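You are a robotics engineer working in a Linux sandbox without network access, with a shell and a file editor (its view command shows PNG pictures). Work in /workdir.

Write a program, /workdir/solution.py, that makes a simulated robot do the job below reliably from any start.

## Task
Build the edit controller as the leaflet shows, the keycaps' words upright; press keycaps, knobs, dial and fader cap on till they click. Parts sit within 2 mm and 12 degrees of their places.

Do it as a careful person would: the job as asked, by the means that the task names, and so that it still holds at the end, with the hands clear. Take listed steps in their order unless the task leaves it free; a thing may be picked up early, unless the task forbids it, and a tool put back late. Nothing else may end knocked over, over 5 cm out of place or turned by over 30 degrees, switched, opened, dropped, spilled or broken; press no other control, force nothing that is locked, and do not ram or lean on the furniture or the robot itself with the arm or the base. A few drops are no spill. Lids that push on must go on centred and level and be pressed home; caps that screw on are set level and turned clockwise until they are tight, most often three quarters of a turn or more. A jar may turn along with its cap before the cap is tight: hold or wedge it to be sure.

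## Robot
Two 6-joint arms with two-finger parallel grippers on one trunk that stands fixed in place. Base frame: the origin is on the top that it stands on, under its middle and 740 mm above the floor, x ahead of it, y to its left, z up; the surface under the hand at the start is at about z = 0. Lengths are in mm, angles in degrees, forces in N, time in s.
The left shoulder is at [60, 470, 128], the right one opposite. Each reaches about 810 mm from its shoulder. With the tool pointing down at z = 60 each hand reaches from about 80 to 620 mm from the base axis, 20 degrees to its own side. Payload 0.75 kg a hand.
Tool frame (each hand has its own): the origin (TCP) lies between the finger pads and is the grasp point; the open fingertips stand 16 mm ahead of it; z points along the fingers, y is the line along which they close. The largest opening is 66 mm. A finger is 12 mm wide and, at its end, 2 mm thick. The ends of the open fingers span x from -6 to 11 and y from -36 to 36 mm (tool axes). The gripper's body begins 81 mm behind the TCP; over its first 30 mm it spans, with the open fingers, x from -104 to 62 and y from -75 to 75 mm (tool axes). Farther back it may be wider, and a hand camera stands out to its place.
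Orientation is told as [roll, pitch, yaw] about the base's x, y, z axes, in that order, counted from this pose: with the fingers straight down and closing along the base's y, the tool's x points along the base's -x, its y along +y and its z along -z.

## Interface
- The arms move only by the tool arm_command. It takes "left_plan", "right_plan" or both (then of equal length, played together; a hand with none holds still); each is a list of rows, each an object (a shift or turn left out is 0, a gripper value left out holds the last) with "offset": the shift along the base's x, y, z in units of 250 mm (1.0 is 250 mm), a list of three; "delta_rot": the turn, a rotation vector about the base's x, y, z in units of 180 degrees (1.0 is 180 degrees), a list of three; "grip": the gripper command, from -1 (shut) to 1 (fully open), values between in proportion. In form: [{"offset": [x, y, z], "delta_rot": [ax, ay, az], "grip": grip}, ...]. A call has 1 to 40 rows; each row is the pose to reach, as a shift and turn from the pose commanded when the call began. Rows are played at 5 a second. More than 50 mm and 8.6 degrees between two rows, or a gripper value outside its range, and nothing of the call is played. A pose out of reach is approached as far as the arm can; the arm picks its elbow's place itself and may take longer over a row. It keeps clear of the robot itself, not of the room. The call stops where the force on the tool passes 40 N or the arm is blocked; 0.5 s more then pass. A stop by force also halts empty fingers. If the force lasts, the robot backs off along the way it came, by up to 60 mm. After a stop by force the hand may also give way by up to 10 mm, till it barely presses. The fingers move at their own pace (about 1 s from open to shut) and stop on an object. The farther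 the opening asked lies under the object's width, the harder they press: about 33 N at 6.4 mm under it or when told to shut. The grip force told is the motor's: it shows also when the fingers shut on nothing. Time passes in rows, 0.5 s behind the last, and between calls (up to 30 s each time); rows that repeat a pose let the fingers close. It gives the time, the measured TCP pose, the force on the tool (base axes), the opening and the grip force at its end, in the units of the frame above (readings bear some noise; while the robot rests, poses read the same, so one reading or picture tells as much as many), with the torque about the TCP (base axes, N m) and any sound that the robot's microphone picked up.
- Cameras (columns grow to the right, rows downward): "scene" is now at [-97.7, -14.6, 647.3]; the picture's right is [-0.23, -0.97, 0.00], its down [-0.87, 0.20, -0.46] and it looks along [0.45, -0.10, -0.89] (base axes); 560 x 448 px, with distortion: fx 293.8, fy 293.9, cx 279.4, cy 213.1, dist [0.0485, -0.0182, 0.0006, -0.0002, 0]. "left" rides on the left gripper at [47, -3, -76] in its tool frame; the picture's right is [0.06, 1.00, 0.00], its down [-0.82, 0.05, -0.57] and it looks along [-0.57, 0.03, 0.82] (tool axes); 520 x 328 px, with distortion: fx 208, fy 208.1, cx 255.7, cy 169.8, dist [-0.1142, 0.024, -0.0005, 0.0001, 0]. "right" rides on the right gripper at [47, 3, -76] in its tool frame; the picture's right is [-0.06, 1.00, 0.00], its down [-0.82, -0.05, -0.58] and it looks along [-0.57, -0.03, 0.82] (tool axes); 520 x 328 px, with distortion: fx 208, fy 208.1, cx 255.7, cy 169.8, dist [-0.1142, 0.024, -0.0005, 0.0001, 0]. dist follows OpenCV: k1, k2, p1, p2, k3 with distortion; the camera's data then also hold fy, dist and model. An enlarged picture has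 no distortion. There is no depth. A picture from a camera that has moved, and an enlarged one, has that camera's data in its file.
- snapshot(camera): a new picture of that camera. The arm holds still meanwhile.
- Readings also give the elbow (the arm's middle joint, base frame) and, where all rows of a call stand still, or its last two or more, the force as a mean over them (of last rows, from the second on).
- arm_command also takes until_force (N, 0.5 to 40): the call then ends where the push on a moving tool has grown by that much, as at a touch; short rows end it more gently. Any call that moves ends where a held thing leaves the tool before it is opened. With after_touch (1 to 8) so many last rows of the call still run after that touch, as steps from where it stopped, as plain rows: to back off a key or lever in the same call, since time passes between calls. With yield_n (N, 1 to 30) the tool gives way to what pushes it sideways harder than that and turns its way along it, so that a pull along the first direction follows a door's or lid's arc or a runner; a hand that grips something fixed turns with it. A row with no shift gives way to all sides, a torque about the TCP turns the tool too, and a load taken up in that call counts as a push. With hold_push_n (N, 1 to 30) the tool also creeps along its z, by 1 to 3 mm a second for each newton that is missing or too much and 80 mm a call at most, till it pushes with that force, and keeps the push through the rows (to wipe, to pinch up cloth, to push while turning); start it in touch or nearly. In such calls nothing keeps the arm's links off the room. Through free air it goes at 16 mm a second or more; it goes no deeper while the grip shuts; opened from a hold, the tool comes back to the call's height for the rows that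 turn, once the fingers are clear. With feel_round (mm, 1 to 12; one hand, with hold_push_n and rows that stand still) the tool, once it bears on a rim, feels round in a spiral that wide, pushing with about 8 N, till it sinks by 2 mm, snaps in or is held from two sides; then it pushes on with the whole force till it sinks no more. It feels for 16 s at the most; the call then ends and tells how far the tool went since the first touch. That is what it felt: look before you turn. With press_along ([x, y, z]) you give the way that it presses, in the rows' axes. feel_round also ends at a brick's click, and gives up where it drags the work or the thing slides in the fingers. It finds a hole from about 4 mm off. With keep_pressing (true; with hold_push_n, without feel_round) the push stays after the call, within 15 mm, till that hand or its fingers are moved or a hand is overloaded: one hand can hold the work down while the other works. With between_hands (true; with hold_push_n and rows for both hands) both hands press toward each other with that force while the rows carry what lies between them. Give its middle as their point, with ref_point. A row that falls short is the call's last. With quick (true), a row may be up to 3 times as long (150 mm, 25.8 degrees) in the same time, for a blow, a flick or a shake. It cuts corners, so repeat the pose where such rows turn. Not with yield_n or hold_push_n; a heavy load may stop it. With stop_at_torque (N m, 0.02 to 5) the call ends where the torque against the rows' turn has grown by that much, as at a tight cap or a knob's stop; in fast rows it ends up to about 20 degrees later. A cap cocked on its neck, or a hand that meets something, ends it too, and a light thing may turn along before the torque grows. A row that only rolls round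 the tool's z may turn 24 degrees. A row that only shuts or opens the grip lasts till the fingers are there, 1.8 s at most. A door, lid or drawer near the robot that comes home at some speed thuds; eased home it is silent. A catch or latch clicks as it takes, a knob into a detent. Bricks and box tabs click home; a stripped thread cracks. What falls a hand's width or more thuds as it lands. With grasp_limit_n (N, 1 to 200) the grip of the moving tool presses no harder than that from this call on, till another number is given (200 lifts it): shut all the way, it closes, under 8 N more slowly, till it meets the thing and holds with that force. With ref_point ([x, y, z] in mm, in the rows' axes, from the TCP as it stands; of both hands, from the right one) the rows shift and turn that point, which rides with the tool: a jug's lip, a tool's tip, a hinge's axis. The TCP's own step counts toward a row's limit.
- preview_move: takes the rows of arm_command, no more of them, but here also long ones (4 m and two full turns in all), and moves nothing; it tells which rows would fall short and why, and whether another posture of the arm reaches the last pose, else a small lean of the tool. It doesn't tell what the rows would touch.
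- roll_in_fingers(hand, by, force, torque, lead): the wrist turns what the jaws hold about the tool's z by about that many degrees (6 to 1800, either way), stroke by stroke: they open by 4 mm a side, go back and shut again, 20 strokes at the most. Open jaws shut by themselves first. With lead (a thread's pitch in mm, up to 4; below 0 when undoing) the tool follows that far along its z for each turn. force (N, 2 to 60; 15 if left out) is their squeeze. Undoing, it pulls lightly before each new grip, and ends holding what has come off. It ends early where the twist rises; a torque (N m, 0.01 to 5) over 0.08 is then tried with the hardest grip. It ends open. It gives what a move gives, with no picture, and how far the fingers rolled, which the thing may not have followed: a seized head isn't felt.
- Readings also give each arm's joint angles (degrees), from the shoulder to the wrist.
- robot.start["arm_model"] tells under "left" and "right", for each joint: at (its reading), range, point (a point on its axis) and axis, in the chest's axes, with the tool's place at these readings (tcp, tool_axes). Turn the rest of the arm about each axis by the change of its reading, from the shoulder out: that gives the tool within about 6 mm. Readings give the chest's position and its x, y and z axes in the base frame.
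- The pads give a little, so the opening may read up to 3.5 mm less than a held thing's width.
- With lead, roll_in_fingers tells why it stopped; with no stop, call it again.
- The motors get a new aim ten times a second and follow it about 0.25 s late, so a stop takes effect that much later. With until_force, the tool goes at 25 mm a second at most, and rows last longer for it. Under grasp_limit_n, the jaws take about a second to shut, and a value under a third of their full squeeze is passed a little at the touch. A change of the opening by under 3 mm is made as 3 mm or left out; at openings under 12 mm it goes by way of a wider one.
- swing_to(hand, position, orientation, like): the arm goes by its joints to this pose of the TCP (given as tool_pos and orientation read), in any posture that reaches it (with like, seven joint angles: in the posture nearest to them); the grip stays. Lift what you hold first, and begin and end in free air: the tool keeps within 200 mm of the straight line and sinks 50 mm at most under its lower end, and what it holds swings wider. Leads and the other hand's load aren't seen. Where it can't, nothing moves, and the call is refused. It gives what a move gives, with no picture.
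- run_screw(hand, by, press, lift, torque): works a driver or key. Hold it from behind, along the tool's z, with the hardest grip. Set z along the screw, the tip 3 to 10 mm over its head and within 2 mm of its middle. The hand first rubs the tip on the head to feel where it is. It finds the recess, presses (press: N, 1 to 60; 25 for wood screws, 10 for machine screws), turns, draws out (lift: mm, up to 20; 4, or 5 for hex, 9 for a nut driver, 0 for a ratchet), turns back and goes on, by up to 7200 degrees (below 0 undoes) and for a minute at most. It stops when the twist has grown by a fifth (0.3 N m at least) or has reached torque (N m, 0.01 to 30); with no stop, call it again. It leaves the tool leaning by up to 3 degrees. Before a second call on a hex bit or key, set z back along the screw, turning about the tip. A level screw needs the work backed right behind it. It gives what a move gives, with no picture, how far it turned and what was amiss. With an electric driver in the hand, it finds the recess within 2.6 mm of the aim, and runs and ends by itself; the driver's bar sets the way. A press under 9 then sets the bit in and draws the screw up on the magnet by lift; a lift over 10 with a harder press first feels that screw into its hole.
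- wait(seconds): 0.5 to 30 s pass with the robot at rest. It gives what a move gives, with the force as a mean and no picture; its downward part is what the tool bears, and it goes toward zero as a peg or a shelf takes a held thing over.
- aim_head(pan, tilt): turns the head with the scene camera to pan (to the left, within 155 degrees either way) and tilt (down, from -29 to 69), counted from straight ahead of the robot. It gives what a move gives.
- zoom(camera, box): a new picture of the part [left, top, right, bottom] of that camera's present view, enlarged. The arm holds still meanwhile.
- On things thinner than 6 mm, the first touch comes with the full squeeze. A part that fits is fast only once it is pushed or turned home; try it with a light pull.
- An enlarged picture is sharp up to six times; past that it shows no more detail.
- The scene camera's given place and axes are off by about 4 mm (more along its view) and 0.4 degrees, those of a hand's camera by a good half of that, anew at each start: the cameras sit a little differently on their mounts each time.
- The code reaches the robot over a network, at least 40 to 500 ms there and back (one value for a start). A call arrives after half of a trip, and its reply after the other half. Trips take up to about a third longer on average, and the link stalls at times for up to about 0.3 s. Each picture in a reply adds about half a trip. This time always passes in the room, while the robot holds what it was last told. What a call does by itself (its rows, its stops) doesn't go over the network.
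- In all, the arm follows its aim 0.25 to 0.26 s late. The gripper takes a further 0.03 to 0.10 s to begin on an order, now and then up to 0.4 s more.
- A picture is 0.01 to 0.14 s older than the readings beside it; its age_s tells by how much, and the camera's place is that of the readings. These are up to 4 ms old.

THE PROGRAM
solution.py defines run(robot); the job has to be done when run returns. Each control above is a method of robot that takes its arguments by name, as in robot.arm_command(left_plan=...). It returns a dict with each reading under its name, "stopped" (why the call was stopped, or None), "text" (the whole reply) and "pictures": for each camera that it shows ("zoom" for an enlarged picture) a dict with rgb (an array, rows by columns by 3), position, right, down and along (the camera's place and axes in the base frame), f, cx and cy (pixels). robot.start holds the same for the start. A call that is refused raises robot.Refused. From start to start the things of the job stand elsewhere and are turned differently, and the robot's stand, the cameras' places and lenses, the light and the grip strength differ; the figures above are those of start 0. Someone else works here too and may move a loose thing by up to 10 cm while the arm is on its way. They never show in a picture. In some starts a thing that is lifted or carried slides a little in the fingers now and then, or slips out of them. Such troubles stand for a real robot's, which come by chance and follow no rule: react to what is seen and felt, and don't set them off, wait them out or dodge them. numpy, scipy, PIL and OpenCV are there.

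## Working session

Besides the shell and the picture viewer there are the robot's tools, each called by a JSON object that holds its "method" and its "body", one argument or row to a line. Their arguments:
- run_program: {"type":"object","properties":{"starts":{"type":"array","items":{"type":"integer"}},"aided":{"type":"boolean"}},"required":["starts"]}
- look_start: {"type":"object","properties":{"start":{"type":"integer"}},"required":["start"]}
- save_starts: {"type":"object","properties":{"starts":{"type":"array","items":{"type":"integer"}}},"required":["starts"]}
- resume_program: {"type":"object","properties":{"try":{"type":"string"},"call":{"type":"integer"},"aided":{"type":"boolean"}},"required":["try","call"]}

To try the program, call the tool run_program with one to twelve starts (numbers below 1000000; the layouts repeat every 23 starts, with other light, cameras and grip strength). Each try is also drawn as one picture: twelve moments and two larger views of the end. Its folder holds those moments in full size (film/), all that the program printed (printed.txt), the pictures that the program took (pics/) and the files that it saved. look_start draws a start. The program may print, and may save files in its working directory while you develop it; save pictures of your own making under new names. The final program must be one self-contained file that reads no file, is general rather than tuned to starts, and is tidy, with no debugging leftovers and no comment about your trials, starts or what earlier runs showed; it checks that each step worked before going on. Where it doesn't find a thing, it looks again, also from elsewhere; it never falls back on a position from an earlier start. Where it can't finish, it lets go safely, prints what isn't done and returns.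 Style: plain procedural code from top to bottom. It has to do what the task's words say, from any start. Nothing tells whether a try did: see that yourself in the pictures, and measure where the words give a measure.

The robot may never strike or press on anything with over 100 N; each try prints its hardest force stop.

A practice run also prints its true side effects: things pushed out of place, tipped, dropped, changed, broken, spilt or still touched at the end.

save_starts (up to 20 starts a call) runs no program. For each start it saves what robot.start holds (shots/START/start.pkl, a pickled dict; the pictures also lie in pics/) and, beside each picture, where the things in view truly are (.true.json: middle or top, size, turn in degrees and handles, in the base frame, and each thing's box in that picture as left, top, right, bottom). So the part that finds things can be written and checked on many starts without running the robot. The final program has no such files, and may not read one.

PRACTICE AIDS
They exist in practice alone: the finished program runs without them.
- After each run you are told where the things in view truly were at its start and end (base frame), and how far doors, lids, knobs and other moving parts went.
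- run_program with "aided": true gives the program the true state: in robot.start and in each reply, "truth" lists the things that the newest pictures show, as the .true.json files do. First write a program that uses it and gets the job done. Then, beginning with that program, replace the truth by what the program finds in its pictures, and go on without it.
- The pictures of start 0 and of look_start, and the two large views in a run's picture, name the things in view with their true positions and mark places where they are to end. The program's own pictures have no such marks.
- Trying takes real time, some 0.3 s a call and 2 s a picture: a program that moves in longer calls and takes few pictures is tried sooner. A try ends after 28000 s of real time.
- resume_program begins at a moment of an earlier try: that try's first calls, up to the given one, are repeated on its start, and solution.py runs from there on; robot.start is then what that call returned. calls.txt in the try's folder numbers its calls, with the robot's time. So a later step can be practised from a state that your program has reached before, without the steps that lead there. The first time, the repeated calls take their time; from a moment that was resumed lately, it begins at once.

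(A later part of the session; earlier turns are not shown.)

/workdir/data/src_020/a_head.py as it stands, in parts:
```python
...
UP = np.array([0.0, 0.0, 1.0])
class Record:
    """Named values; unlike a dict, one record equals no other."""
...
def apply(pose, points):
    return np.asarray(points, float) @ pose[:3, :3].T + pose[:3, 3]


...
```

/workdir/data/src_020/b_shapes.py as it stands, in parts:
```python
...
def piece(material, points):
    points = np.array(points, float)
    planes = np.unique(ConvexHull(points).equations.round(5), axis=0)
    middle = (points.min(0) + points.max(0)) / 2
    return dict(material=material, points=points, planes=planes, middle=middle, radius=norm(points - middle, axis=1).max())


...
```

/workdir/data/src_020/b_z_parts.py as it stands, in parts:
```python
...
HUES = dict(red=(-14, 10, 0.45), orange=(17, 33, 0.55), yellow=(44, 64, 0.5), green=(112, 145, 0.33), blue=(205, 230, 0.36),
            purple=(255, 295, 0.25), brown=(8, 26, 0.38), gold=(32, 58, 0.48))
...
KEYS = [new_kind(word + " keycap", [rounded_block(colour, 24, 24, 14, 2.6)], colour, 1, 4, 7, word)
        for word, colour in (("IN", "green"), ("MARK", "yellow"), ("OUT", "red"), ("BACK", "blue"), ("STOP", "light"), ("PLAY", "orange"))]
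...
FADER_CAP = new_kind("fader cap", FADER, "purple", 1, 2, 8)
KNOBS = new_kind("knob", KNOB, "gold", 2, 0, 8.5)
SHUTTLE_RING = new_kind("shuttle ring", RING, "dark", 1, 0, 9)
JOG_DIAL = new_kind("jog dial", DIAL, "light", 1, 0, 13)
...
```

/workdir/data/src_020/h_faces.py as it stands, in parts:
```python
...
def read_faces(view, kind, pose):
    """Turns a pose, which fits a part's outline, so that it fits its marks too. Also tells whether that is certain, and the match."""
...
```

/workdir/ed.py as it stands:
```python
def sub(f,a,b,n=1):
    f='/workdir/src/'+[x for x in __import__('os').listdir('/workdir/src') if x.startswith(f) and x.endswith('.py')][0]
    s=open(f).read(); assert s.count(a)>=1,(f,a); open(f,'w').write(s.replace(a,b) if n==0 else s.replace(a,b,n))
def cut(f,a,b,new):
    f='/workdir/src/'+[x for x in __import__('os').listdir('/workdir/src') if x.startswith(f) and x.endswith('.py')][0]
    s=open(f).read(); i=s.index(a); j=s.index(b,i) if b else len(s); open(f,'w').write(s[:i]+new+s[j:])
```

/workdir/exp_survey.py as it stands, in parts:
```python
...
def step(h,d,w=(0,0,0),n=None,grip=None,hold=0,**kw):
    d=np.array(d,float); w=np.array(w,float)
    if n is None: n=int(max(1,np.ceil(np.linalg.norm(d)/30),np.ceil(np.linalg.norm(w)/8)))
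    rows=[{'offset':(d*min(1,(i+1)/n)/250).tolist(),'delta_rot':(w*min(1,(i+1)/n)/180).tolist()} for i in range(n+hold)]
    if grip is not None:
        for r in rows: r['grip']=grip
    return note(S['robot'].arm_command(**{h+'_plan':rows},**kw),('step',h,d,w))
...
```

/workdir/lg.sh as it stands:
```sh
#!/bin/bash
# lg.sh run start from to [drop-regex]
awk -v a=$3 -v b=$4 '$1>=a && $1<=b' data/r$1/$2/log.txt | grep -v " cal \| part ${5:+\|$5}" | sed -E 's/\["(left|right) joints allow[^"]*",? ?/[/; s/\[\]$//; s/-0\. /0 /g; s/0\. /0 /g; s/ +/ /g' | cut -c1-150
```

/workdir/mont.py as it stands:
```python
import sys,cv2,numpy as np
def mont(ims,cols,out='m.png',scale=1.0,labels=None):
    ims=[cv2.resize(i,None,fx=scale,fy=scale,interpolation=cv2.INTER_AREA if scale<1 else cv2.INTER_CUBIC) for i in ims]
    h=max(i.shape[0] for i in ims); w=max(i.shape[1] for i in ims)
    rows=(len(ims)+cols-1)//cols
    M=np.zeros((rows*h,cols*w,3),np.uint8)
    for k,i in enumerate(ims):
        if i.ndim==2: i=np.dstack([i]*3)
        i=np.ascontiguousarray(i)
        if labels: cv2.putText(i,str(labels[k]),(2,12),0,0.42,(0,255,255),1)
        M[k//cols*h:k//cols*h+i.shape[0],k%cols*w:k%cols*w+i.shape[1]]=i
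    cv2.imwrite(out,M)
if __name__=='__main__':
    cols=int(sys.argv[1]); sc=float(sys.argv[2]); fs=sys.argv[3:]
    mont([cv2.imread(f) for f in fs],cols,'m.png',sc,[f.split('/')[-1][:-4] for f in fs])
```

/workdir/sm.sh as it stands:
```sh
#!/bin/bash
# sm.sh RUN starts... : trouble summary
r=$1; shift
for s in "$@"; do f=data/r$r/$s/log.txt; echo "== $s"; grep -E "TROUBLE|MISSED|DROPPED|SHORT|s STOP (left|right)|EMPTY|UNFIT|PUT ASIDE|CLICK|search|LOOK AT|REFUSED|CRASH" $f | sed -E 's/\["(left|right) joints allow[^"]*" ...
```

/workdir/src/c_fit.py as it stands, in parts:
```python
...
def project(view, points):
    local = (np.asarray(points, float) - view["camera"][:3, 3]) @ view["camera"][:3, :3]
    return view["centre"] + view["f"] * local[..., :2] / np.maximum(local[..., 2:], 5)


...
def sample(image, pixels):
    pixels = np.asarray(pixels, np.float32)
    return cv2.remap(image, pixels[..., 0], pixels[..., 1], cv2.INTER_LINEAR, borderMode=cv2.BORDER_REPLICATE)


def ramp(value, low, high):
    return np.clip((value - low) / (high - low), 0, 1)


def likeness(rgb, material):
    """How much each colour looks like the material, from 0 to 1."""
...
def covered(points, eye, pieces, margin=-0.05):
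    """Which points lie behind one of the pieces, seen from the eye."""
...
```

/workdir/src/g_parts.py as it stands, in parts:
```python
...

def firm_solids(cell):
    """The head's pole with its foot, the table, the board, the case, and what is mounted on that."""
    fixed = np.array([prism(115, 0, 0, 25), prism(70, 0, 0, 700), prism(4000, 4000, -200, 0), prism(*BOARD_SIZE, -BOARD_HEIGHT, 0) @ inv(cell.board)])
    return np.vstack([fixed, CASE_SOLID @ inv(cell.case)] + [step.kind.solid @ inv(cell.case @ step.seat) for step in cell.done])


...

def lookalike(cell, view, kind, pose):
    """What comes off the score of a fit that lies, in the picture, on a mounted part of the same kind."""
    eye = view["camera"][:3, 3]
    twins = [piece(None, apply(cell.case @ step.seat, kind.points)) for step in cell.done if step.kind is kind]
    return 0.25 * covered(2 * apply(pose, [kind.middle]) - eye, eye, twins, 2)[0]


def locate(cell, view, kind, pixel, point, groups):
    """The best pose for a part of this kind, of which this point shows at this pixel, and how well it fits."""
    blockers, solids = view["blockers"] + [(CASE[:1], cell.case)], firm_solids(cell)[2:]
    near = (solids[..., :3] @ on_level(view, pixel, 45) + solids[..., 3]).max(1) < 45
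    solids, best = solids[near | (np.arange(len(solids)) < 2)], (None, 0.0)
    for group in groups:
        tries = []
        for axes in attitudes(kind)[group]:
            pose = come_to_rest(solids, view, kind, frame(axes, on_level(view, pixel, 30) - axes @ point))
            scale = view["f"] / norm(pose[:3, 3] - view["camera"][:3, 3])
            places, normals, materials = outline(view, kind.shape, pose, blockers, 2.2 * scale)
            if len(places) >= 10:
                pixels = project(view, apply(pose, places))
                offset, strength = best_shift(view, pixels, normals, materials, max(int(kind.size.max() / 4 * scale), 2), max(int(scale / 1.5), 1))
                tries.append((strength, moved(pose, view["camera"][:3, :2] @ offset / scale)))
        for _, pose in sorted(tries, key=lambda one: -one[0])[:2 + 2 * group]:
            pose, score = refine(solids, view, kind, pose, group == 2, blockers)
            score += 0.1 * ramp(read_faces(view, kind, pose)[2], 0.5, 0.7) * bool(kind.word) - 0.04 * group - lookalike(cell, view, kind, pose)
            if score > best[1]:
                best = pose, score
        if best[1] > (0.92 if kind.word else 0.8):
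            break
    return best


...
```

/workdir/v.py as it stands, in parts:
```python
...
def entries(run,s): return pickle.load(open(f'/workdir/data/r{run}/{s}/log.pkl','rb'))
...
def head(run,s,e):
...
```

{"method": "run_program", "body": {
  "starts": [46,47,48,52,57,59,62,68,53,65]
}}

```text
start 46: the program ran to its end; ended at 1164 s after 648 calls; force stops 0; side effects: none; picture: runs/021_start46/film.png
truly, at the start (base frame, mm): controller case middle [275.0, -50.0, 37.0], turned -90.0 degrees; key switch middle [150.0, 149.0, 9.0], turned 146.0 degrees; key switch middle [251.0, 252.0, 28.0], turned -30.0 degrees; key switch middle [198.0, 230.0, 28.0], turned 87.0 degrees; key switch middle [278.0, 152.0, 28.0], turned 41.0 degrees; key switch middle [250.0, 218.0, 28.0], turned -79.0 degrees; key switch middle [239.0, 149.0, 28.0], turned -160.0 degrees; shuttle ring middle [350.0, -250.0, 21.0], turned -90.0 degrees; keycap middle [291.0, -316.0, 22.0], turned -100.0 degrees; keycap middle [235.0, -299.0, 22.0], turned 94.0 degrees; keycap middle [247.0, -341.0, 22.0], turned -18.0 degrees; keycap middle [168.0, -359.0, 12.0], turned -14.0 degrees; keycap middle [273.0, -235.0, 22.0], turned -82.0 degrees; keycap middle [181.0, -285.0, 17.0], turned 122.0 degrees; jog dial middle [342.0, -340.0, 25.0], turned -90.0 degrees; encoder knob middle [170.0, -26.0, 11.0], turned -92.0 degrees
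truly, at the end (base frame, mm): controller case middle [275.0, -50.0, 37.0], turned -90.0 degrees; key switch middle [301.0, -22.0, 47.0], turned 0.0 degrees; key switch middle [249.0, 50.0, 47.0], turned 90.0 degrees; key switch middle [301.0, 14.0, 47.0], turned -90.0 degrees; key switch middle [249.0, 14.0, 47.0], turned -180.0 degrees; shuttle ring middle [253.0, -136.0, 48.0], turned -87.0 degrees; keycap middle [301.0, 50.0, 61.0], turned -90.0 degrees; keycap middle [301.0, 14.0, 61.0], turned -90.0 degrees; keycap middle [301.0, -22.0, 61.0], turned -90.0 degrees; keycap middle [249.0, 50.0, 61.0], turned -90.0 degrees; keycap middle [249.0, 14.0, 61.0], turned -90.0 degrees; keycap middle [249.0, -22.0, 61.0], turned -90.0 degrees; jog dial middle [253.0, -135.0, 58.0], turned -64.0 degrees; encoder knob middle [319.0, -158.0, 53.0], turned 46.0 degrees; encoder knob middle [319.0, -114.0, 53.0], turned -143.0 degrees; fader cap middle [283.0, -68.0, 52.0], turned 90.0 degrees
All parts are mounted.
635 1156s END 17

start 47: the program ran to its end; ended at 797 s after 571 calls; force stops 0; side effects: none; picture: runs/021_start47/film.png
truly, at the start (base frame, mm): controller case middle [275.0, -50.0, 37.0], turned -90.0 degrees; key switch middle [219.0, 115.0, 28.0], turned 30.0 degrees; key switch middle [216.0, 168.0, 28.0], turned 133.0 degrees; key switch middle [236.0, 251.0, 28.0], turned -57.0 degrees; key switch middle [264.0, 116.0, 28.0], turned -30.0 degrees; key switch middle [295.0, 185.0, 28.0], turned 9.0 degrees; key switch middle [302.0, 261.0, 28.0], turned -3.0 degrees; shuttle ring middle [350.0, -250.0, 21.0], turned -90.0 degrees; keycap middle [273.0, -295.0, 22.0], turned -99.0 degrees; keycap middle [171.0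, -210.0, 12.0], turned -5.0 degrees; keycap middle [273.0, -355.0, 22.0], turned -85.0 degrees; keycap middle [215.0, -355.0, 22.0], turned -104.0 degrees; keycap middle [273.0, -251.0, 22.0], turned -176.0 degrees; keycap middle [194.0, -294.0, 22.0], turned -9.0 degrees; jog dial middle [342.0, -340.0, 25.0], turned -90.0 degrees; encoder knob middle [313.0, 126.0, 24.0], turned 133.0 degrees
truly, at the end (base frame, mm): controller case middle [275.0, -50.0, 37.0], turned -90.0 degrees; key switch middle [249.0, 50.0, 47.0], turned -90.0 degrees; key switch middle [249.0, -22.0, 47.0], turned 0.0 degrees; key switch middle [249.0, 14.0, 47.0], turned -90.0 degrees; shuttle ring middle [252.0, -135.0, 48.0], turned -86.0 degrees; keycap middle [301.0, 50.0, 61.0], turned -90.0 degrees; keycap middle [301.0, 14.0, 61.0], turned -90.0 degrees; keycap middle [301.0, -22.0, 61.0], turned -90.0 degrees; keycap middle [249.0, 50.0, 61.0], turned -90.0 degrees; keycap middle [249.0, 14.0, 61.0], turned -90.0 degrees; keycap middle [249.0, -22.0, 61.0], turned -90.0 degrees; jog dial middle [253.0, -135.0, 58.0], turned -59.0 degrees; encoder knob middle [319.0, -158.0, 53.0], turned 85.0 degrees; encoder knob middle [319.0, -114.0, 53.0], turned 92.0 degrees; fader cap middle [283.0, -68.0, 52.0], turned -89.0 degrees; edit controller leaflet middle [521.0, -397.0, 133.0], turned -90.0 degrees
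All parts are mounted.
558 796s END 17

start 48: the program ran to its end; ended at 1110 s after 652 calls; force stops 0; side effects: none; picture: runs/021_start48/film.png
truly, at the start (base frame, mm): controller case middle [275.0, -50.0, 37.0], turned -90.0 degrees; key switch middle [300.0, 208.0, 28.0], turned 1.0 degrees; key switch middle [167.0, 86.0, 9.0], turned -8.0 degrees; key switch middle [228.0, 120.0, 28.0], turned -21.0 degrees; key switch middle [273.0, 135.0, 28.0], turned -75.0 degrees; key switch middle [287.0, 173.0, 28.0], turned -47.0 degrees; key switch middle [266.0, 241.0, 28.0], turned -178.0 degrees; shuttle ring middle [350.0, -250.0, 21.0], turned -90.0 degrees; keycap middle [278.0, -314.0, 22.0], turned -87.0 degrees; keycap middle [191.0, -222.0, 22.0], turned -114.0 degrees; keycap middle [273.0, -355.0, 22.0], turned -85.0 degrees; keycap middle [173.0, -357.0, 12.0], turned 37.0 degrees; keycap middle [273.0, -235.0, 22.0], turned -82.0 degrees; keycap middle [229.0, -277.0, 22.0], turned -121.0 degrees; jog dial middle [342.0, -340.0, 25.0], turned -90.0 degrees; encoder knob middle [335.0, 135.0, 24.0], turned -90.0 degrees
truly, at the end (base frame, mm): controller case middle [275.0, -50.0, 37.0], turned -90.0 degrees; key switch middle [249.0, 50.0, 47.0], turned -90.0 degrees; key switch middle [249.0, 14.0, 47.0], turned -90.0 degrees; key switch middle [301.0, -22.0, 47.0], turned 0.0 degrees; key switch middle [301.0, 50.0, 47.0], turned 180.0 degrees; shuttle ring middle [252.0, -136.0, 48.0], turned -89.0 degrees; keycap middle [301.0, 50.0, 61.0], turned -90.0 degrees; keycap middle [301.0, 14.0, 61.0], turned -90.0 degrees; keycap middle [301.0, -22.0, 61.0], turned -90.0 degrees; keycap middle [249.0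, 50.0, 61.0], turned -90.0 degrees; keycap middle [249.0, 14.0, 61.0], turned -90.0 degrees; keycap middle [248.0, -22.0, 61.0], turned -90.0 degrees; jog dial middle [253.0, -135.0, 58.0], turned -61.0 degrees; encoder knob middle [319.0, -158.0, 53.0], turned -145.0 degrees; encoder knob middle [319.0, -114.0, 53.0], turned -150.0 degrees; fader cap middle [283.0, -68.0, 52.0], turned 90.0 degrees
All parts are mounted.
639 1104s END 17

start 52: the program ran to its end; ended at 1643 s after 1200 calls; force stops 0; side effects: none; picture: runs/021_start52/film.png
truly, at the start (base frame, mm): controller case middle [269.0, -62.0, 37.0], turned -74.0 degrees; key switch middle [231.0, 144.0, 28.0], turned -27.0 degrees; key switch middle [273.0, 223.0, 28.0], turned 166.0 degrees; key switch middle [227.0, 243.0, 28.0], turned 19.0 degrees; key switch middle [192.0, 126.0, 28.0], turned 32.0 degrees; key switch middle [161.0, 256.0, 9.0], turned -81.0 degrees; key switch middle [312.0, 255.0, 28.0], turned 118.0 degrees; shuttle ring middle [350.0, -250.0, 21.0], turned -90.0 degrees; keycap middle [260.0, -280.0, 22.0], turned -90.0 degrees; keycap middle [215.0, -235.0, 22.0], turned -78.0 degrees; keycap middle [273.0, -355.0, 22.0], turned -85.0 degrees; keycap middle [215.0, -355.0, 22.0], turned -104.0 degrees; keycap middle [273.0, -235.0, 22.0], turned -82.0 degrees; keycap middle [215.0, -295.0, 22.0], turned -94.0 degrees; jog dial middle [342.0, -340.0, 25.0], turned -90.0 degrees; encoder knob middle [316.0, 158.0, 24.0], turned 11.0 degrees
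truly, at the end (base frame, mm): controller case middle [269.0, -62.0, 37.0], turned -74.0 degrees; key switch middle [286.0, -28.0, 47.0], turned -75.0 degrees; key switch middle [216.0, 27.0, 47.0], turned 105.0 degrees; key switch middle [226.0, -7.0, 47.0], turned 15.0 degrees; key switch middle [236.0, -42.0, 47.0], turned -75.0 degrees; key switch middle [276.0, 7.0, 47.0], turned 105.0 degrees; shuttle ring middle [350.0, -250.0, 21.0], turned -90.0 degrees; keycap middle [266.0, 41.0, 61.0], turned -74.0 degrees; keycap middle [215.0, -235.0, 22.0], turned -78.0 degrees; keycap middle [273.0, -355.0, 22.0], turned -85.0 degrees; keycap middle [215.0, -355.0, 22.0], turned -104.0 degrees; keycap middle [273.0, -235.0, 22.0], turned -82.0 degrees; keycap middle [215.0, -295.0, 22.0], turned -94.0 degrees; jog dial middle [342.0, -340.0, 25.0], turned -90.0 degrees; encoder knob middle [316.0, 158.0, 24.0], turned 11.0 degrees; encoder knob middle [315.0, 197.0, 24.0], turned 154.0 degrees
Not mounted: MARK keycap, OUT keycap, BACK keycap, STOP keycap, PLAY keycap, fader cap, knob, knob, shuttle ring, jog dial
1187 1635s END 7

start 57: the program ran to its end; ended at 875 s after 603 calls; force stops 0; side effects: none; picture: runs/021_start57/film.png
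truly, at the start (base frame, mm): controller case middle [225.0, 0.0, 37.0], turned -90.0 degrees; key switch middle [259.0, 230.0, 28.0], turned 172.0 degrees; key switch middle [180.0, 224.0, 28.0], turned 9.0 degrees; key switch middle [228.0, 290.0, 28.0], turned -122.0 degrees; key switch middle [123.0, 71.0, 13.0], turned 70.0 degrees; key switch middle [178.0, 262.0, 28.0], turned -107.0 degrees; key switch middle [97.0, 278.0, 9.0], turned 29.0 degrees; shuttle ring middle [300.0, -200.0, 21.0], turned -90.0 degrees; keycap middle [215.0, -261.0, 22.0], turned 168.0 degrees; keycap middle [165.0, -185.0, 22.0], turned -78.0 degrees; keycap middle [223.0, -305.0, 22.0], turned -85.0 degrees; keycap middle [144.0, -312.0, 22.0], turned 71.0 degrees; keycap middle [223.0, -185.0, 22.0], turned -82.0 degrees; keycap middle [165.0, -245.0, 22.0], turned -94.0 degrees; jog dial middle [292.0, -290.0, 25.0], turned -90.0 degrees; encoder knob middle [294.0, 174.0, 24.0], turned -63.0 degrees
truly, at the end (base frame, mm): controller case middle [225.0, 1.0, 37.0], turned -90.0 degrees; key switch middle [251.0, 65.0, 47.0], turned 90.0 degrees; key switch middle [250.0, 101.0, 47.0], turned 0.0 degrees; key switch middle [199.0, 64.0, 47.0], turned 180.0 degrees; key switch middle [251.0, 29.0, 47.0], turned -90.0 degrees; shuttle ring middle [203.0, -85.0, 48.0], turned -91.0 degrees; keycap middle [250.0, 101.0, 61.0], turned -90.0 degrees; keycap middle [251.0, 65.0, 61.0], turned -90.0 degrees; keycap middle [251.0, 29.0, 61.0], turned -90.0 degrees; keycap middle [198.0, 101.0, 61.0], turned -90.0 degrees; keycap middle [199.0, 64.0, 61.0], turned -90.0 degrees; keycap middle [199.0, 28.0, 61.0], turned -90.0 degrees; jog dial middle [203.0, -84.0, 58.0],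 turned -63.0 degrees; encoder knob middle [269.0, -107.0, 53.0], turned -17.0 degrees; encoder knob middle [269.0, -63.0, 53.0], turned -28.0 degrees; fader cap middle [233.0, -17.0, 52.0], turned -90.0 degrees
All parts are mounted.
590 873s END 17

start 59: the program ran to its end; ended at 956 s after 583 calls; force stops 0; side effects: none; picture: runs/021_start59/film.png
truly, at the start (base frame, mm): controller case middle [275.0, -50.0, 37.0], turned -90.0 degrees; key switch middle [338.0, 270.0, 28.0], turned 9.0 degrees; key switch middle [218.0, 242.0, 28.0], turned 6.0 degrees; key switch middle [275.0, 194.0, 28.0], turned 146.0 degrees; key switch middle [163.0, 108.0, 9.0], turned 41.0 degrees; key switch middle [300.0, 119.0, 28.0], turned 164.0 degrees; key switch middle [273.0, 255.0, 28.0], turned -80.0 degrees; shuttle ring middle [350.0, -250.0, 21.0], turned -90.0 degrees; keycap middle [273.0, -295.0, 22.0], turned -99.0 degrees; keycap middle [230.0, -272.0, 22.0], turned 84.0 degrees; keycap middle [194.0, -221.0, 22.0], turned -70.0 degrees; keycap middle [231.0, -369.0, 22.0], turned -28.0 degrees; keycap middle [344.0, -314.0, 22.0], turned 159.0 degrees; keycap middle [228.0, -318.0, 22.0], turned 174.0 degrees; jog dial middle [344.0, -368.0, 25.0], turned 10.0 degrees; encoder knob middle [335.0, 135.0, 24.0], turned -90.0 degrees
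truly, at the end (base frame, mm): controller case middle [275.0, -50.0, 37.0], turned -90.0 degrees; key switch middle [249.0, 50.0, 47.0], turned 0.0 degrees; key switch middle [249.0, 14.0, 47.0], turned -180.0 degrees; key switch middle [301.0, -22.0, 47.0], turned 90.0 degrees; key switch middle [301.0, 14.0, 47.0], turned -90.0 degrees; shuttle ring middle [253.0, -135.0, 48.0], turned -82.0 degrees; keycap middle [301.0, 50.0, 61.0], turned -90.0 degrees; keycap middle [301.0, 14.0, 61.0], turned -90.0 degrees; keycap middle [301.0, -22.0, 61.0], turned -90.0 degrees; keycap middle [249.0, 50.0, 61.0], turned -90.0 degrees; keycap middle [249.0, 14.0, 61.0], turned -90.0 degrees; keycap middle [249.0, -22.0, 61.0], turned -90.0 degrees; jog dial middle [253.0, -135.0, 58.0], turned 39.0 degrees; encoder knob middle [319.0, -158.0, 53.0], turned -149.0 degrees; encoder knob middle [319.0, -114.0, 53.0], turned -172.0 degrees; fader cap middle [283.0, -68.0, 52.0], turned 90.0 degrees
All parts are mounted.
570 951s END 17

start 62: the program ran to its end; ended at 899 s after 549 calls; force stops 0; side effects: none; picture: runs/021_start62/film.png
truly, at the start (base frame, mm): controller case middle [275.0, -50.0, 37.0], turned -90.0 degrees; key switch middle [249.0, 250.0, 28.0], turned -73.0 degrees; key switch middle [237.0, 194.0, 28.0], turned -55.0 degrees; key switch middle [194.0, 249.0, 28.0], turned 138.0 degrees; key switch middle [271.0, 110.0, 28.0], turned -129.0 degrees; key switch middle [286.0, 253.0, 28.0], turned -101.0 degrees; key switch middle [323.0, 106.0, 28.0], turned 157.0 degrees; shuttle ring middle [350.0, -250.0, 21.0], turned -90.0 degrees; keycap middle [273.0, -295.0, 22.0], turned -99.0 degrees; keycap middle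 [191.0, -259.0, 22.0], turned 30.0 degrees; keycap middle [279.0, -338.0, 22.0], turned 50.0 degrees; keycap middle [215.0, -355.0, 22.0], turned -104.0 degrees; keycap middle [273.0, -235.0, 22.0], turned -82.0 degrees; keycap middle [194.0, -307.0, 22.0], turned 21.0 degrees; jog dial middle [331.0, -358.0, 25.0], turned 100.0 degrees; encoder knob middle [169.0, 176.0, 10.0], turned 90.0 degrees
truly, at the end (base frame, mm): controller case middle [275.0, -50.0, 37.0], turned -90.0 degrees; key switch middle [249.0, 50.0, 47.0], turned -90.0 degrees; key switch middle [301.0, 50.0, 47.0], turned -90.0 degrees; key switch middle [249.0, -22.0, 47.0], turned -90.0 degrees; key switch middle [301.0, -22.0, 47.0], turned 180.0 degrees; key switch middle [249.0, 14.0, 47.0], turned -180.0 degrees; shuttle ring middle [252.0, -135.0, 48.0], turned -94.0 degrees; keycap middle [301.0, 50.0, 61.0], turned -90.0 degrees; keycap middle [301.0, 14.0, 61.0], turned -90.0 degrees; keycap middle [301.0, -22.0, 61.0], turned -90.0 degrees; keycap middle [249.0, 50.0, 61.0], turned -90.0 degrees; keycap middle [249.0, 14.0, 61.0], turned -90.0 degrees; keycap middle [249.0, -22.0, 61.0], turned -90.0 degrees; jog dial middle [253.0, -135.0, 58.0], turned 118.0 degrees; encoder knob middle [319.0, -158.0, 53.0], turned 115.0 degrees; encoder knob middle [319.0, -114.0, 53.0], turned -66.0 degrees
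All parts are mounted.
536 894s END 17

start 68: the program ran to its end; ended at 1290 s after 701 calls; force stops 0; side effects: none; picture: runs/021_start68/film.png
truly, at the start (base frame, mm): controller case middle [275.0, -50.0, 37.0], turned -90.0 degrees; key switch middle [170.0, -93.0, 9.0], turned 47.0 degrees; key switch middle [236.0, 134.0, 28.0], turned 147.0 degrees; key switch middle [290.0, 269.0, 28.0], turned 111.0 degrees; key switch middle [151.0, 150.0, 9.0], turned 113.0 degrees; key switch middle [298.0, 176.0, 28.0], turned -112.0 degrees; key switch middle [268.0, 233.0, 28.0], turned -153.0 degrees; shuttle ring middle [350.0, -250.0, 21.0], turned -90.0 degrees; keycap middle [273.0, -295.0, 22.0], turned -99.0 degrees; keycap middle [171.0, -201.0, 12.0], turned -19.0 degrees; keycap middle [273.0, -355.0, 22.0], turned -85.0 degrees; keycap middle [229.0, -341.0, 22.0], turned 87.0 degrees; keycap middle [289.0, -210.0, 22.0], turned -41.0 degrees; keycap middle [162.0, -294.0, 7.0], turned 10.0 degrees; jog dial middle [342.0, -340.0, 25.0], turned -90.0 degrees; encoder knob middle [335.0, 135.0, 24.0], turned -90.0 degrees
truly, at the end (base frame, mm): controller case middle [275.0, -50.0, 37.0], turned -90.0 degrees; key switch middle [249.0, 50.0, 47.0], turned 90.0 degrees; key switch middle [301.0, 14.0, 47.0], turned -180.0 degrees; key switch middle [301.0, 50.0, 47.0], turned 180.0 degrees; shuttle ring middle [253.0, -136.0, 48.0], turned -91.0 degrees; keycap middle [301.0, 50.0, 61.0], turned -90.0 degrees; keycap middle [301.0, 14.0, 61.0], turned -90.0 degrees; keycap middle [301.0, -22.0, 61.0], turned -90.0 degrees; keycap middle [249.0, 50.0, 61.0], turned -90.0 degrees; keycap middle [249.0, 14.0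, 61.0], turned -90.0 degrees; keycap middle [249.0, -22.0, 61.0], turned -90.0 degrees; jog dial middle [253.0, -135.0, 58.0], turned -61.0 degrees; encoder knob middle [319.0, -114.0, 53.0], turned -140.0 degrees; encoder knob middle [319.0, -158.0, 53.0], turned 179.0 degrees; fader cap middle [283.0, -68.0, 52.0], turned -90.0 degrees; edit controller leaflet middle [557.0, -383.0, 133.0], turned -79.0 degrees
All parts are mounted.
688 1282s END 17

start 53: the program ran to its end; ended at 955 s after 640 calls; force stops 0; side effects: none; picture: runs/021_start53/film.png
truly, at the start (base frame, mm): controller case middle [225.0, 0.0, 37.0], turned -90.0 degrees; key switch middle [148.0, 156.0, 28.0], turned -135.0 degrees; key switch middle [92.0, 243.0, 9.0], turned -111.0 degrees; key switch middle [175.0, 230.0, 28.0], turned -117.0 degrees; key switch middle [202.0, 189.0, 28.0], turned 73.0 degrees; key switch middle [209.0, 299.0, 28.0], turned 180.0 degrees; key switch middle [249.0, 307.0, 28.0], turned -8.0 degrees; shuttle ring middle [300.0, -200.0, 21.0], turned -90.0 degrees; keycap middle [217.0, -229.0, 22.0], turned 173.0 degrees; keycap middle [165.0, -185.0, 22.0], turned -78.0 degrees; keycap middle [223.0, -305.0, 22.0], turned -85.0 degrees; keycap middle [165.0, -305.0, 22.0], turned -104.0 degrees; keycap middle [226.0, -160.0, 22.0], turned -34.0 degrees; keycap middle [119.0, -235.0, 12.0], turned -83.0 degrees; jog dial middle [292.0, -290.0, 25.0], turned -90.0 degrees; encoder knob middle [285.0, 185.0, 24.0], turned -90.0 degrees
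truly, at the end (base frame, mm): controller case middle [225.0, 0.0, 37.0], turned -90.0 degrees; key switch middle [199.0, 64.0, 47.0], turned 180.0 degrees; key switch middle [251.0, 64.0, 47.0], turned -90.0 degrees; shuttle ring middle [203.0, -85.0, 48.0], turned -93.0 degrees; keycap middle [251.0, 100.0, 61.0], turned -90.0 degrees; keycap middle [251.0, 64.0, 61.0], turned -90.0 degrees; keycap middle [251.0, 28.0, 61.0], turned -90.0 degrees; keycap middle [199.0, 100.0, 61.0], turned -91.0 degrees; keycap middle [199.0, 64.0, 61.0], turned -90.0 degrees; keycap middle [199.0, 28.0, 61.0], turned -90.0 degrees; jog dial middle [203.0, -85.0, 58.0], turned -67.0 degrees; encoder knob middle [269.0, -108.0, 53.0], turned -57.0 degrees; encoder knob middle [269.0, -64.0, 53.0], turned 115.0 degrees; fader cap middle [233.0, -18.0, 52.0], turned 90.0 degrees; edit controller leaflet middle [480.0, -351.0, 133.0], turned -80.0 degrees
All parts are mounted.
627 952s END 17

start 65: the program ran to its end; ended at 1050 s after 612 calls; force stops 0; side effects: none; picture: runs/021_start65/film.png
truly, at the start (base frame, mm): controller case middle [237.0, -41.0, 37.0], turned 137.0 degrees; key switch middle [153.0, 197.0, 9.0], turned 69.0 degrees; key switch middle [232.0, 122.0, 28.0], turned -141.0 degrees; key switch middle [220.0, 267.0, 28.0], turned 126.0 degrees; key switch middle [272.0, 151.0, 28.0], turned -6.0 degrees; key switch middle [273.0, 195.0, 28.0], turned -96.0 degrees; key switch middle [291.0, 255.0, 28.0], turned 22.0 degrees; shuttle ring middle [350.0, -250.0, 21.0], turned -90.0 degrees; keycap middle [273.0, -295.0, 22.0], turned -99.0 degrees; keycap middle [215.0, -235.0, 22.0], turned -78.0 degrees; keycap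 middle [273.0, -355.0, 22.0], turned -85.0 degrees; keycap middle [196.0, -355.0, 22.0], turned 63.0 degrees; keycap middle [273.0, -235.0, 22.0], turned -82.0 degrees; keycap middle [215.0, -295.0, 22.0], turned -94.0 degrees; jog dial middle [342.0, -340.0, 25.0], turned -90.0 degrees; encoder knob middle [236.0, 192.0, 24.0], turned 31.0 degrees
truly, at the end (base frame, mm): controller case middle [236.0, -41.0, 37.0], turned 136.0 degrees; key switch middle [290.0, -129.0, 47.0], turned 136.0 degrees; key switch middle [265.0, -104.0, 47.0], turned 46.0 degrees; key switch middle [239.0, -79.0, 47.0], turned -134.0 degrees; key switch middle [300.0, -66.0, 47.0], turned -134.0 degrees; key switch middle [326.0, -91.0, 47.0], turned 46.0 degrees; shuttle ring middle [190.0, 33.0, 48.0], turned -72.0 degrees; keycap middle [290.0, -129.0, 61.0], turned 136.0 degrees; keycap middle [264.0, -104.0, 61.0], turned 136.0 degrees; keycap middle [239.0, -79.0, 61.0], turned 136.0 degrees; keycap middle [326.0, -91.0, 61.0], turned 136.0 degrees; keycap middle [300.0, -66.0, 61.0], turned 136.0 degrees; keycap middle [274.0, -42.0, 61.0], turned 136.0 degrees; jog dial middle [190.0, 34.0, 58.0], turned -67.0 degrees; encoder knob middle [160.0, -28.0, 53.0], turned 21.0 degrees; encoder knob middle [128.0, 2.0, 53.0], turned -132.0 degrees
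All parts are mounted.
599 1045s END 17
```

```bash
cd /workdir; mkdir -p data/r21; for s in 46 47 48 52 57 59 62 68 53 65; do cp -r runs/021_start$s data/r21/$s; done; ./sm.sh 21 46 47 48 52 57 59 62 68 53 65
```

```text
== 46
 tries: 00001200100101010101010010101 | hold 0.55 0.59 0.71 | case 0.74 0.75 0.75 | see 0.53 0.65 0.67 | after 0.70 0.72 | cal 6 6 | clicks 10
== 47
 tries: 000000010120012010001000 | hold 0.57 0.67 0.68 | case 0.73 0.74 0.74 | see 0.49 0.63 0.64 | after 0.68 0.68 | cal 7 7 | clicks 10
== 48
171 284s MISSED ; tries: 010001000101010010000100 | hold 0.52 0.53 0.62 | case 0.68 0.71 0.73 | see 0.25 0.57 0.60 | after 0.61 0.73 | cal 7 8 | clicks 10
== 52
236 339s search MARK keycap [340. -80. 10.];239 345s search MARK keycap [340. 80. 10.];242 350s search MARK keycap [340. -240. 10.];244 353s search MARK keycap [130. -80. 10.];247 359s search MARK keycap [130. 80. 10.];250 365s search MARK keycap [130. -240. 10.];253 371s search MARK keycap [340. 240. 10.];256 375s search MARK keycap [340. -400. 10.];259 379s search MARK keycap [130. 240. 10.];262 384s search MARK keycap [130. -400. 10.];265 389s search MARK keycap [340. 400. 10.];267 392s SHORT left [-4.1 -1.4 -0.2 1.1 -1.2 -3.8] [-10.1 -74.3 152.5 -14.2 90.5 31.2] [];284 405s search MARK keycap [340. -80. 10.];287 411s search MARK keycap [340. 80. 10.]; tries: 01001010100 | hold 0.70 0.74 0.76 | case 0.77 0.78 0.80 | see 0.72 0.76 0.80 | after 0.75 0.79 | cal 7 8 | clicks 1
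== 57
455 683s UNFIT inf 0.00;455 683s TROUBLE True;494 731s SHORT left [-0.3 -2.4 5.3 0.1 -2.6 -0.2] [-68.5 58.4 18.6 0.9 103.9 -25.7] []; tries: 0001000012001001012010101001 | hold 0.58 0.60 0.62 | case 0.68 0.75 0.76 | see 0.58 0.60 0.66 | after 0.58 0.68 | cal 8 7 | clicks 10
== 59
 tries: 0000000010100123010010010123 | hold 0.57 0.58 0.67 | case 0.70 0.71 0.74 | see 0.68 0.71 0.72 | after 0.65 0.66 | cal 7 7 | clicks 10
== 62
 tries: 001010000100000100101010 | hold 0.55 0.58 0.61 | case 0.78 0.78 0.79 | see 0.68 0.70 0.71 | after 0.61 0.64 | cal 7 8 | clicks 10
== 68
193 342s EMPTY switch [173.1 -95.4 9. ]; tries: 00001000101010120101010100101 | hold 0.52 0.56 0.65 | case 0.69 0.70 0.71 | see 0.17 0.19 0.67 | after 0.62 0.62 | cal 7 7 | clicks 10
== 53
113 152s MISSED ; tries: 0010100100001001010101201001 | hold 0.56 0.61 0.63 | case 0.68 0.72 0.72 | see 0.13 0.58 0.63 | after 0.64 0.71 | cal 8 7 | clicks 10
== 65
112 187s MISSED ; tries: 0101000010000000001200 | hold 0.54 0.64 0.65 | case 0.69 0.71 0.72 | see 0.05 0.61 0.69 | after 0.69 0.71 | cal 8 8 | clicks 10
```

```bash
cd /workdir; grep " part " data/r21/52/log.txt | head -24 | cut -c1-90; cat > t_x.py <<'EOF'
from v import *
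e=[e for e in entries(21,52) if e['tag']=='survey'][1]; v=head(21,52,e)
c=np.array([210,-232,29.]); u=project(v,c).astype(int)
im=np.clip(v['rgb'],0,255).astype(np.uint8)[...,::-1]
cv2.imwrite('m.png',im[max(u[1]-330,0):u[1]+170,u[0]-400:u[0]+400])
print(v['rgb'].max((0,1)))
for d in ((0,0),(10,10),(-10,12),(0,25),(-18,0)):
    p=v['rgb'][u[1]+d[1],u[0]+d[0]]; print(p,cv2.cvtColor(p[None,None],cv2.COLOR_RGB2HSV)[0,0],likeness(p[None,None],'yellow'))
EOF
python3 t_x.py
```

```text
65 67s part PLAY keycap 1.07 [216.8 -298.3  22.1] 0.01 True
65 67s part OUT keycap 1.07 [275.1 -358.7  22.1] 0.05 True
65 67s part BACK keycap 1.05 [217. -358.5  22.1] 0.03 True
65 67s part STOP keycap 1.00 [216.8 -238.1  22.1] 0.01 False
65 67s part fader cap 0.96 [342.2 116.6 23. ] 0.03 True
65 67s part switch 0.91 [274.7 220.7 28.1] 0.11 True
65 67s part knob 0.88 [316.8 194.7 23.5] 0.06 True
65 67s part IN keycap 0.86 [262.1 -283.4  22. ] 0.04 True
65 67s part knob 0.86 [317.8 155.7 23.5] 0.03 True
65 67s part jog dial 0.86 [344.5 -343.8  25. ] 0.26 True
65 67s part shuttle ring 0.85 [353. -253.7  20.6] 0.64 True
65 67s part switch 0.83 [314. 252.7 28. ] 0.30 True
65 67s part switch 0.80 [193.4 123.6 28.1] 0.14 True
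65 67s part switch 0.78 [232.7 141.6 28. ] 0.06 True
65 67s part switch 0.75 [228.4 240.7 28.1] 0.30 True
65 67s part switch 0.68 [162.4 253.6  9. ] 89.98 True
283 395s part PLAY keycap 1.07 [216.8 -298.3  22.1] 0.01 True
283 395s part OUT keycap 1.06 [275.1 -358.6  22.1] 0.06 True
283 395s part BACK keycap 1.03 [216.9 -358.5  22.1] 0.04 True
283 395s part STOP keycap 1.00 [216.8 -238.1  22.1] 0.01 False
283 395s part fader cap 0.96 [342.2 116.7 23. ] 0.03 True
283 395s part knob 0.88 [316.7 194.7 23.5] 0.05 True
283 395s part knob 0.87 [317.8 155.7 23.5] 0.03 True
283 395s part jog dial 0.85 [344.5 -343.7  25. ] 0.27 True
[225.5  228.94 230.6 ]
[212.73 224.68 172.53] [ 73.75   0.23 224.68] [[0.]]
[211.38 199.72  94.8 ] [ 54.     0.55 211.38] [[1.]]
[129.42 102.81  24.57] [ 44.77   0.81 129.42] [[1.]]
[115.38  95.35  34.35] [ 45.17   0.7  115.38] [[1.]]
[115.85  91.63  24.58] [ 44.08   0.79 115.85] [[1.]]
```

View /workdir/m.png

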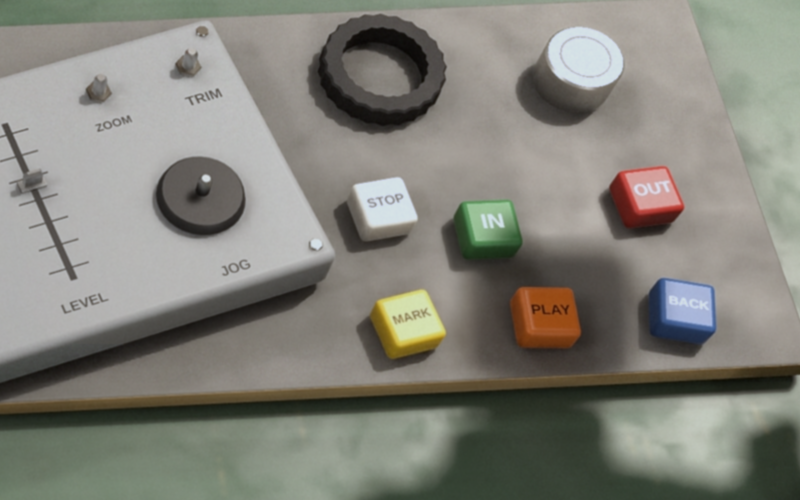

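```bash
cd /workdir; cat > e3.py <<'EOF'
from ed import *
cut('g_','def lookalike(','def locate(','''def lookalike(cell, view, kind, pose):
    """What comes off the score of a fit that lies, in the picture, on a mounted part of the same kind or on a part of another colour."""
    eye = view["camera"][:3, 3]
    twins = [piece(None, apply(cell.case @ step.seat, kind.points)) for step in cell.done if step.kind is kind]
    body = sample(view["rgb"], project(view, apply(pose, (kind.middle + BODY_SPOTS * kind.size)[None])))
    shares = {other.colour: likeness(body, other.colour).mean() for other in KEYS + [FADER_CAP, kind] if other.colour in HUES}
    foreign = (max(shares.values()) - shares.get(kind.colour, 0)) * (kind is not SHUTTLE_RING)
    return 0.25 * covered(2 * apply(pose, [kind.middle]) - eye, eye, twins, 2)[0] + 0.5 * ramp(foreign, 0.1, 0.4)


''')
sub('g_','def firm_solids','''BODY_SPOTS = np.array(list(itertools.product((-0.4, -0.15, 0.15, 0.4), repeat=3)))


def firm_solids''')
EOF
python3 e3.py; cat > t_x.py <<'EOF'
from v import *
import dev
e=[e for e in entries(21,52) if e['tag']=='survey'][1]; v=head(21,52,e)
cell=Record(board=e['board'],case=e['pose'],done=[],parts=[],arms=[],empty=[])
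for c in ((216.8,-238,26),(275,-238,26),(262,-283,26),(216.8,-298,26)):
    out=[]
    for k in KEYS+[KNOBS,JOG_DIAL]:
        p,sc=locate(cell,v,k,project(v,c),k.size[2]*.65*UP,(0,)); out.append(f'{k.name[:4]} {sc:.2f}(-{lookalike(cell,v,k,p) if p is not None else 9:.2f},w{read_faces(v,k,p)[2] if p is not None else 9:.2f})')
    print(*out)
EOF
python3 t_x.py
```

```text
IN k 0.00(-9.00,w9.00) MARK 0.93(-0.00,w0.91) OUT  0.00(-9.00,w9.00) BACK 0.00(-9.00,w9.00) STOP 0.50(-0.50,w0.56) PLAY 0.00(-9.00,w9.00) knob 0.26(-0.00,w0.50) jog  0.09(-0.17,w0.00)
IN k 0.13(-0.00,w0.08) MARK 0.18(-0.00,w0.60) OUT  0.13(-0.00,w0.08) BACK 0.13(-0.00,w0.08) STOP 0.97(-0.00,w0.92) PLAY 0.13(-0.00,w0.49) knob 0.19(-0.00,w0.50) jog  0.23(-0.00,w0.00)
IN k 0.86(-0.00,w0.80) MARK 0.00(-9.00,w9.00) OUT  0.00(-9.00,w9.00) BACK 0.00(-9.00,w9.00) STOP 0.08(-0.50,w0.00) PLAY 0.00(-9.00,w9.00) knob 0.00(-9.00,w9.00) jog  0.19(-0.10,w0.00)
IN k 0.00(-9.00,w9.00) MARK 0.00(-9.00,w9.00) OUT  0.00(-9.00,w9.00) BACK 0.00(-9.00,w9.00) STOP 0.47(-0.50,w0.47) PLAY 1.07(-0.00,w0.88) knob 0.00(-9.00,w9.00) jog  0.00(-9.00,w9.00)
```

```bash
cd /workdir; sed -i 's/0.5 \* ramp(foreign, 0.1, 0.4)/0.6 * ramp(foreign, 0.1, 0.4)/' src/g_parts.py; ./lg.sh 21 57 440 500 "CREEP\|still"; echo; ./lg.sh 21 68 185 215 "CREEP\|still"
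```

```text
441 664s press 10 [0.1 -0.7 1.4] [0.9 -0.7 10.8] 
442 665s press 14 [-0.1 -0.7 1.3] [1.8 -4.4 16.5] 
443 666s press 18 [-0.4 -0.7 1.2] [0.7 -5.1 20.3] 
444 668s SOUND ['heard: snap'] ['heard']
444 668s press 22 [-0.3 -0.7 0.1] [-0.5 -0.2 20.7] ['heard: snap']
446 671s MOVE knob left 8.12 [240.4 178. 37.6] 0.00 36.50 None
448 675s see knob 0.58 [-0.4 0.3 2.4 0.2 -0.7 -2. ]
448 675s locate 1 0.57 [-1.2 0.1 0.6 0.1 -0.2 -3.7]
450 678s closed in [-0.4 -0.1 0.3] [0.8 -1.1 1.9]
451 679s shut 19.60 20.50
454 683s hold knob 0.75 [-1.6 -0.5 -0.4 0 1. 0 ]
455 683s case 0.68 [-0.3 -0.9 -1.4 -0.8 -0.6 -0.4]
455 683s UNFIT inf 0.00
455 683s TROUBLE True
471 692s survey 0.95 [228. 3.2 43.1 0 0 -89.8] [243.3 2.6 15. 0 0 0.1]
473 700s hold knob 0.63 [0 0 0 0 0 -0.]
474 700s case 0.94 [0 0 0.3 0.4 0.1 0.1]
476 706s case 0.95 [0 0.3 0.4 0.1 0.1 0 ]
476 706s set on knob 0 [2.3 0 9.5] [2.1 -0.2 9.8 0.1 0.5 -0.1] [-3.8 7.3 6.4]
478 707s hold knob 0.64 [0 0 -0.1 0 0 0 ]
479 707s case 0.93 [0 0 0.1 0 0 -0.1]
481 712s case 0.96 [-0.2 0.3 0.2 0.2 -0.1 0 ]
481 712s set on knob 1 [0 -0.1 0.7] [0 -0.4 1.1 -0.1 0 0 ] [3.2 -8.1 7.4]
486 718s case 0.91 [-0.1 0.2 -0.2 0 -0.1 0 ]
487 718s after knob 0.68 [0.2 -0.2 0.6 0 -1.1 -0.4]
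490 725s press 10 [-0.9 -2.5 0.8] [-2.3 4.7 9.7] 
491 726s press 14 [-1.3 -2.6 0.7] [2.5 -6.2 18.1] 
492 727s SOUND ['heard: snap'] ['heard']
492 727s press 18 [-0.9 -2.6 -0.1] [4.2 -8.8 21.5] ['heard: snap']
494 731s SHORT left [-0.3 -2.4 5.3 0.1 -2.6 -0.2] [-68.5 58.4 18.6 0.9 103.9 -25.7] 
494 731s MOVE knob left 0.21 [299.6 173.9 37.5] 0.00 36.50 [100 -5. 0.]
498 736s see knob 0.68 [-0.9 -0.4 0.9 0.3 0.2 1.7]
498 736s locate 1 0.64 [-0.7 -0.7 0.2 0.1 0 -2. ]
500 739s closed in [0.2 -0.8 0.8] [0.5 -1.5 2. ]

186 326s case 0.85 [0.1 0.1 -0.2 0 0 0.1]
187 326s after switch 0.73 [-0.4 -1. 0.9 -3.6 0.2 -0.5]
187 326s inspect switch left 2.06
189 329s see switch 0.17 [-1.2 0.8 -6.8 -4.1 2.9 -4.7]
189 329s locate 1 0.25 [-9.1 12.9 3. 67.9 -6.8 81.4]
189 329s inspect switch right 2.26
193 342s see switch 0.19 [0.5 1.3 0.3 3.2 -7.3 4. ]
193 342s locate 2 0.24 [-5.7 16.4 1.7 56.8 -1.3 -103.1]
193 342s EMPTY switch [173.1 -95.4 9. ]
208 353s survey 0.94 [278.2 -53. 42.8 0 0 -90.6] [293.2 -53.2 15. 0 0 -0.6]
208 353s inspect switch right 1.96
211 396s see switch 0.70 [-1. 3.3 -2.4 2.3 3.2 0.2]
211 396s locate 1 0.64 [-1. 3.3 -2.4 4.9 -4.3 179.9]
211 396s MOVE switch left 6.21 [158.7 -42.2 23.8] -50.00 34.00 [130 85. 0.]
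```

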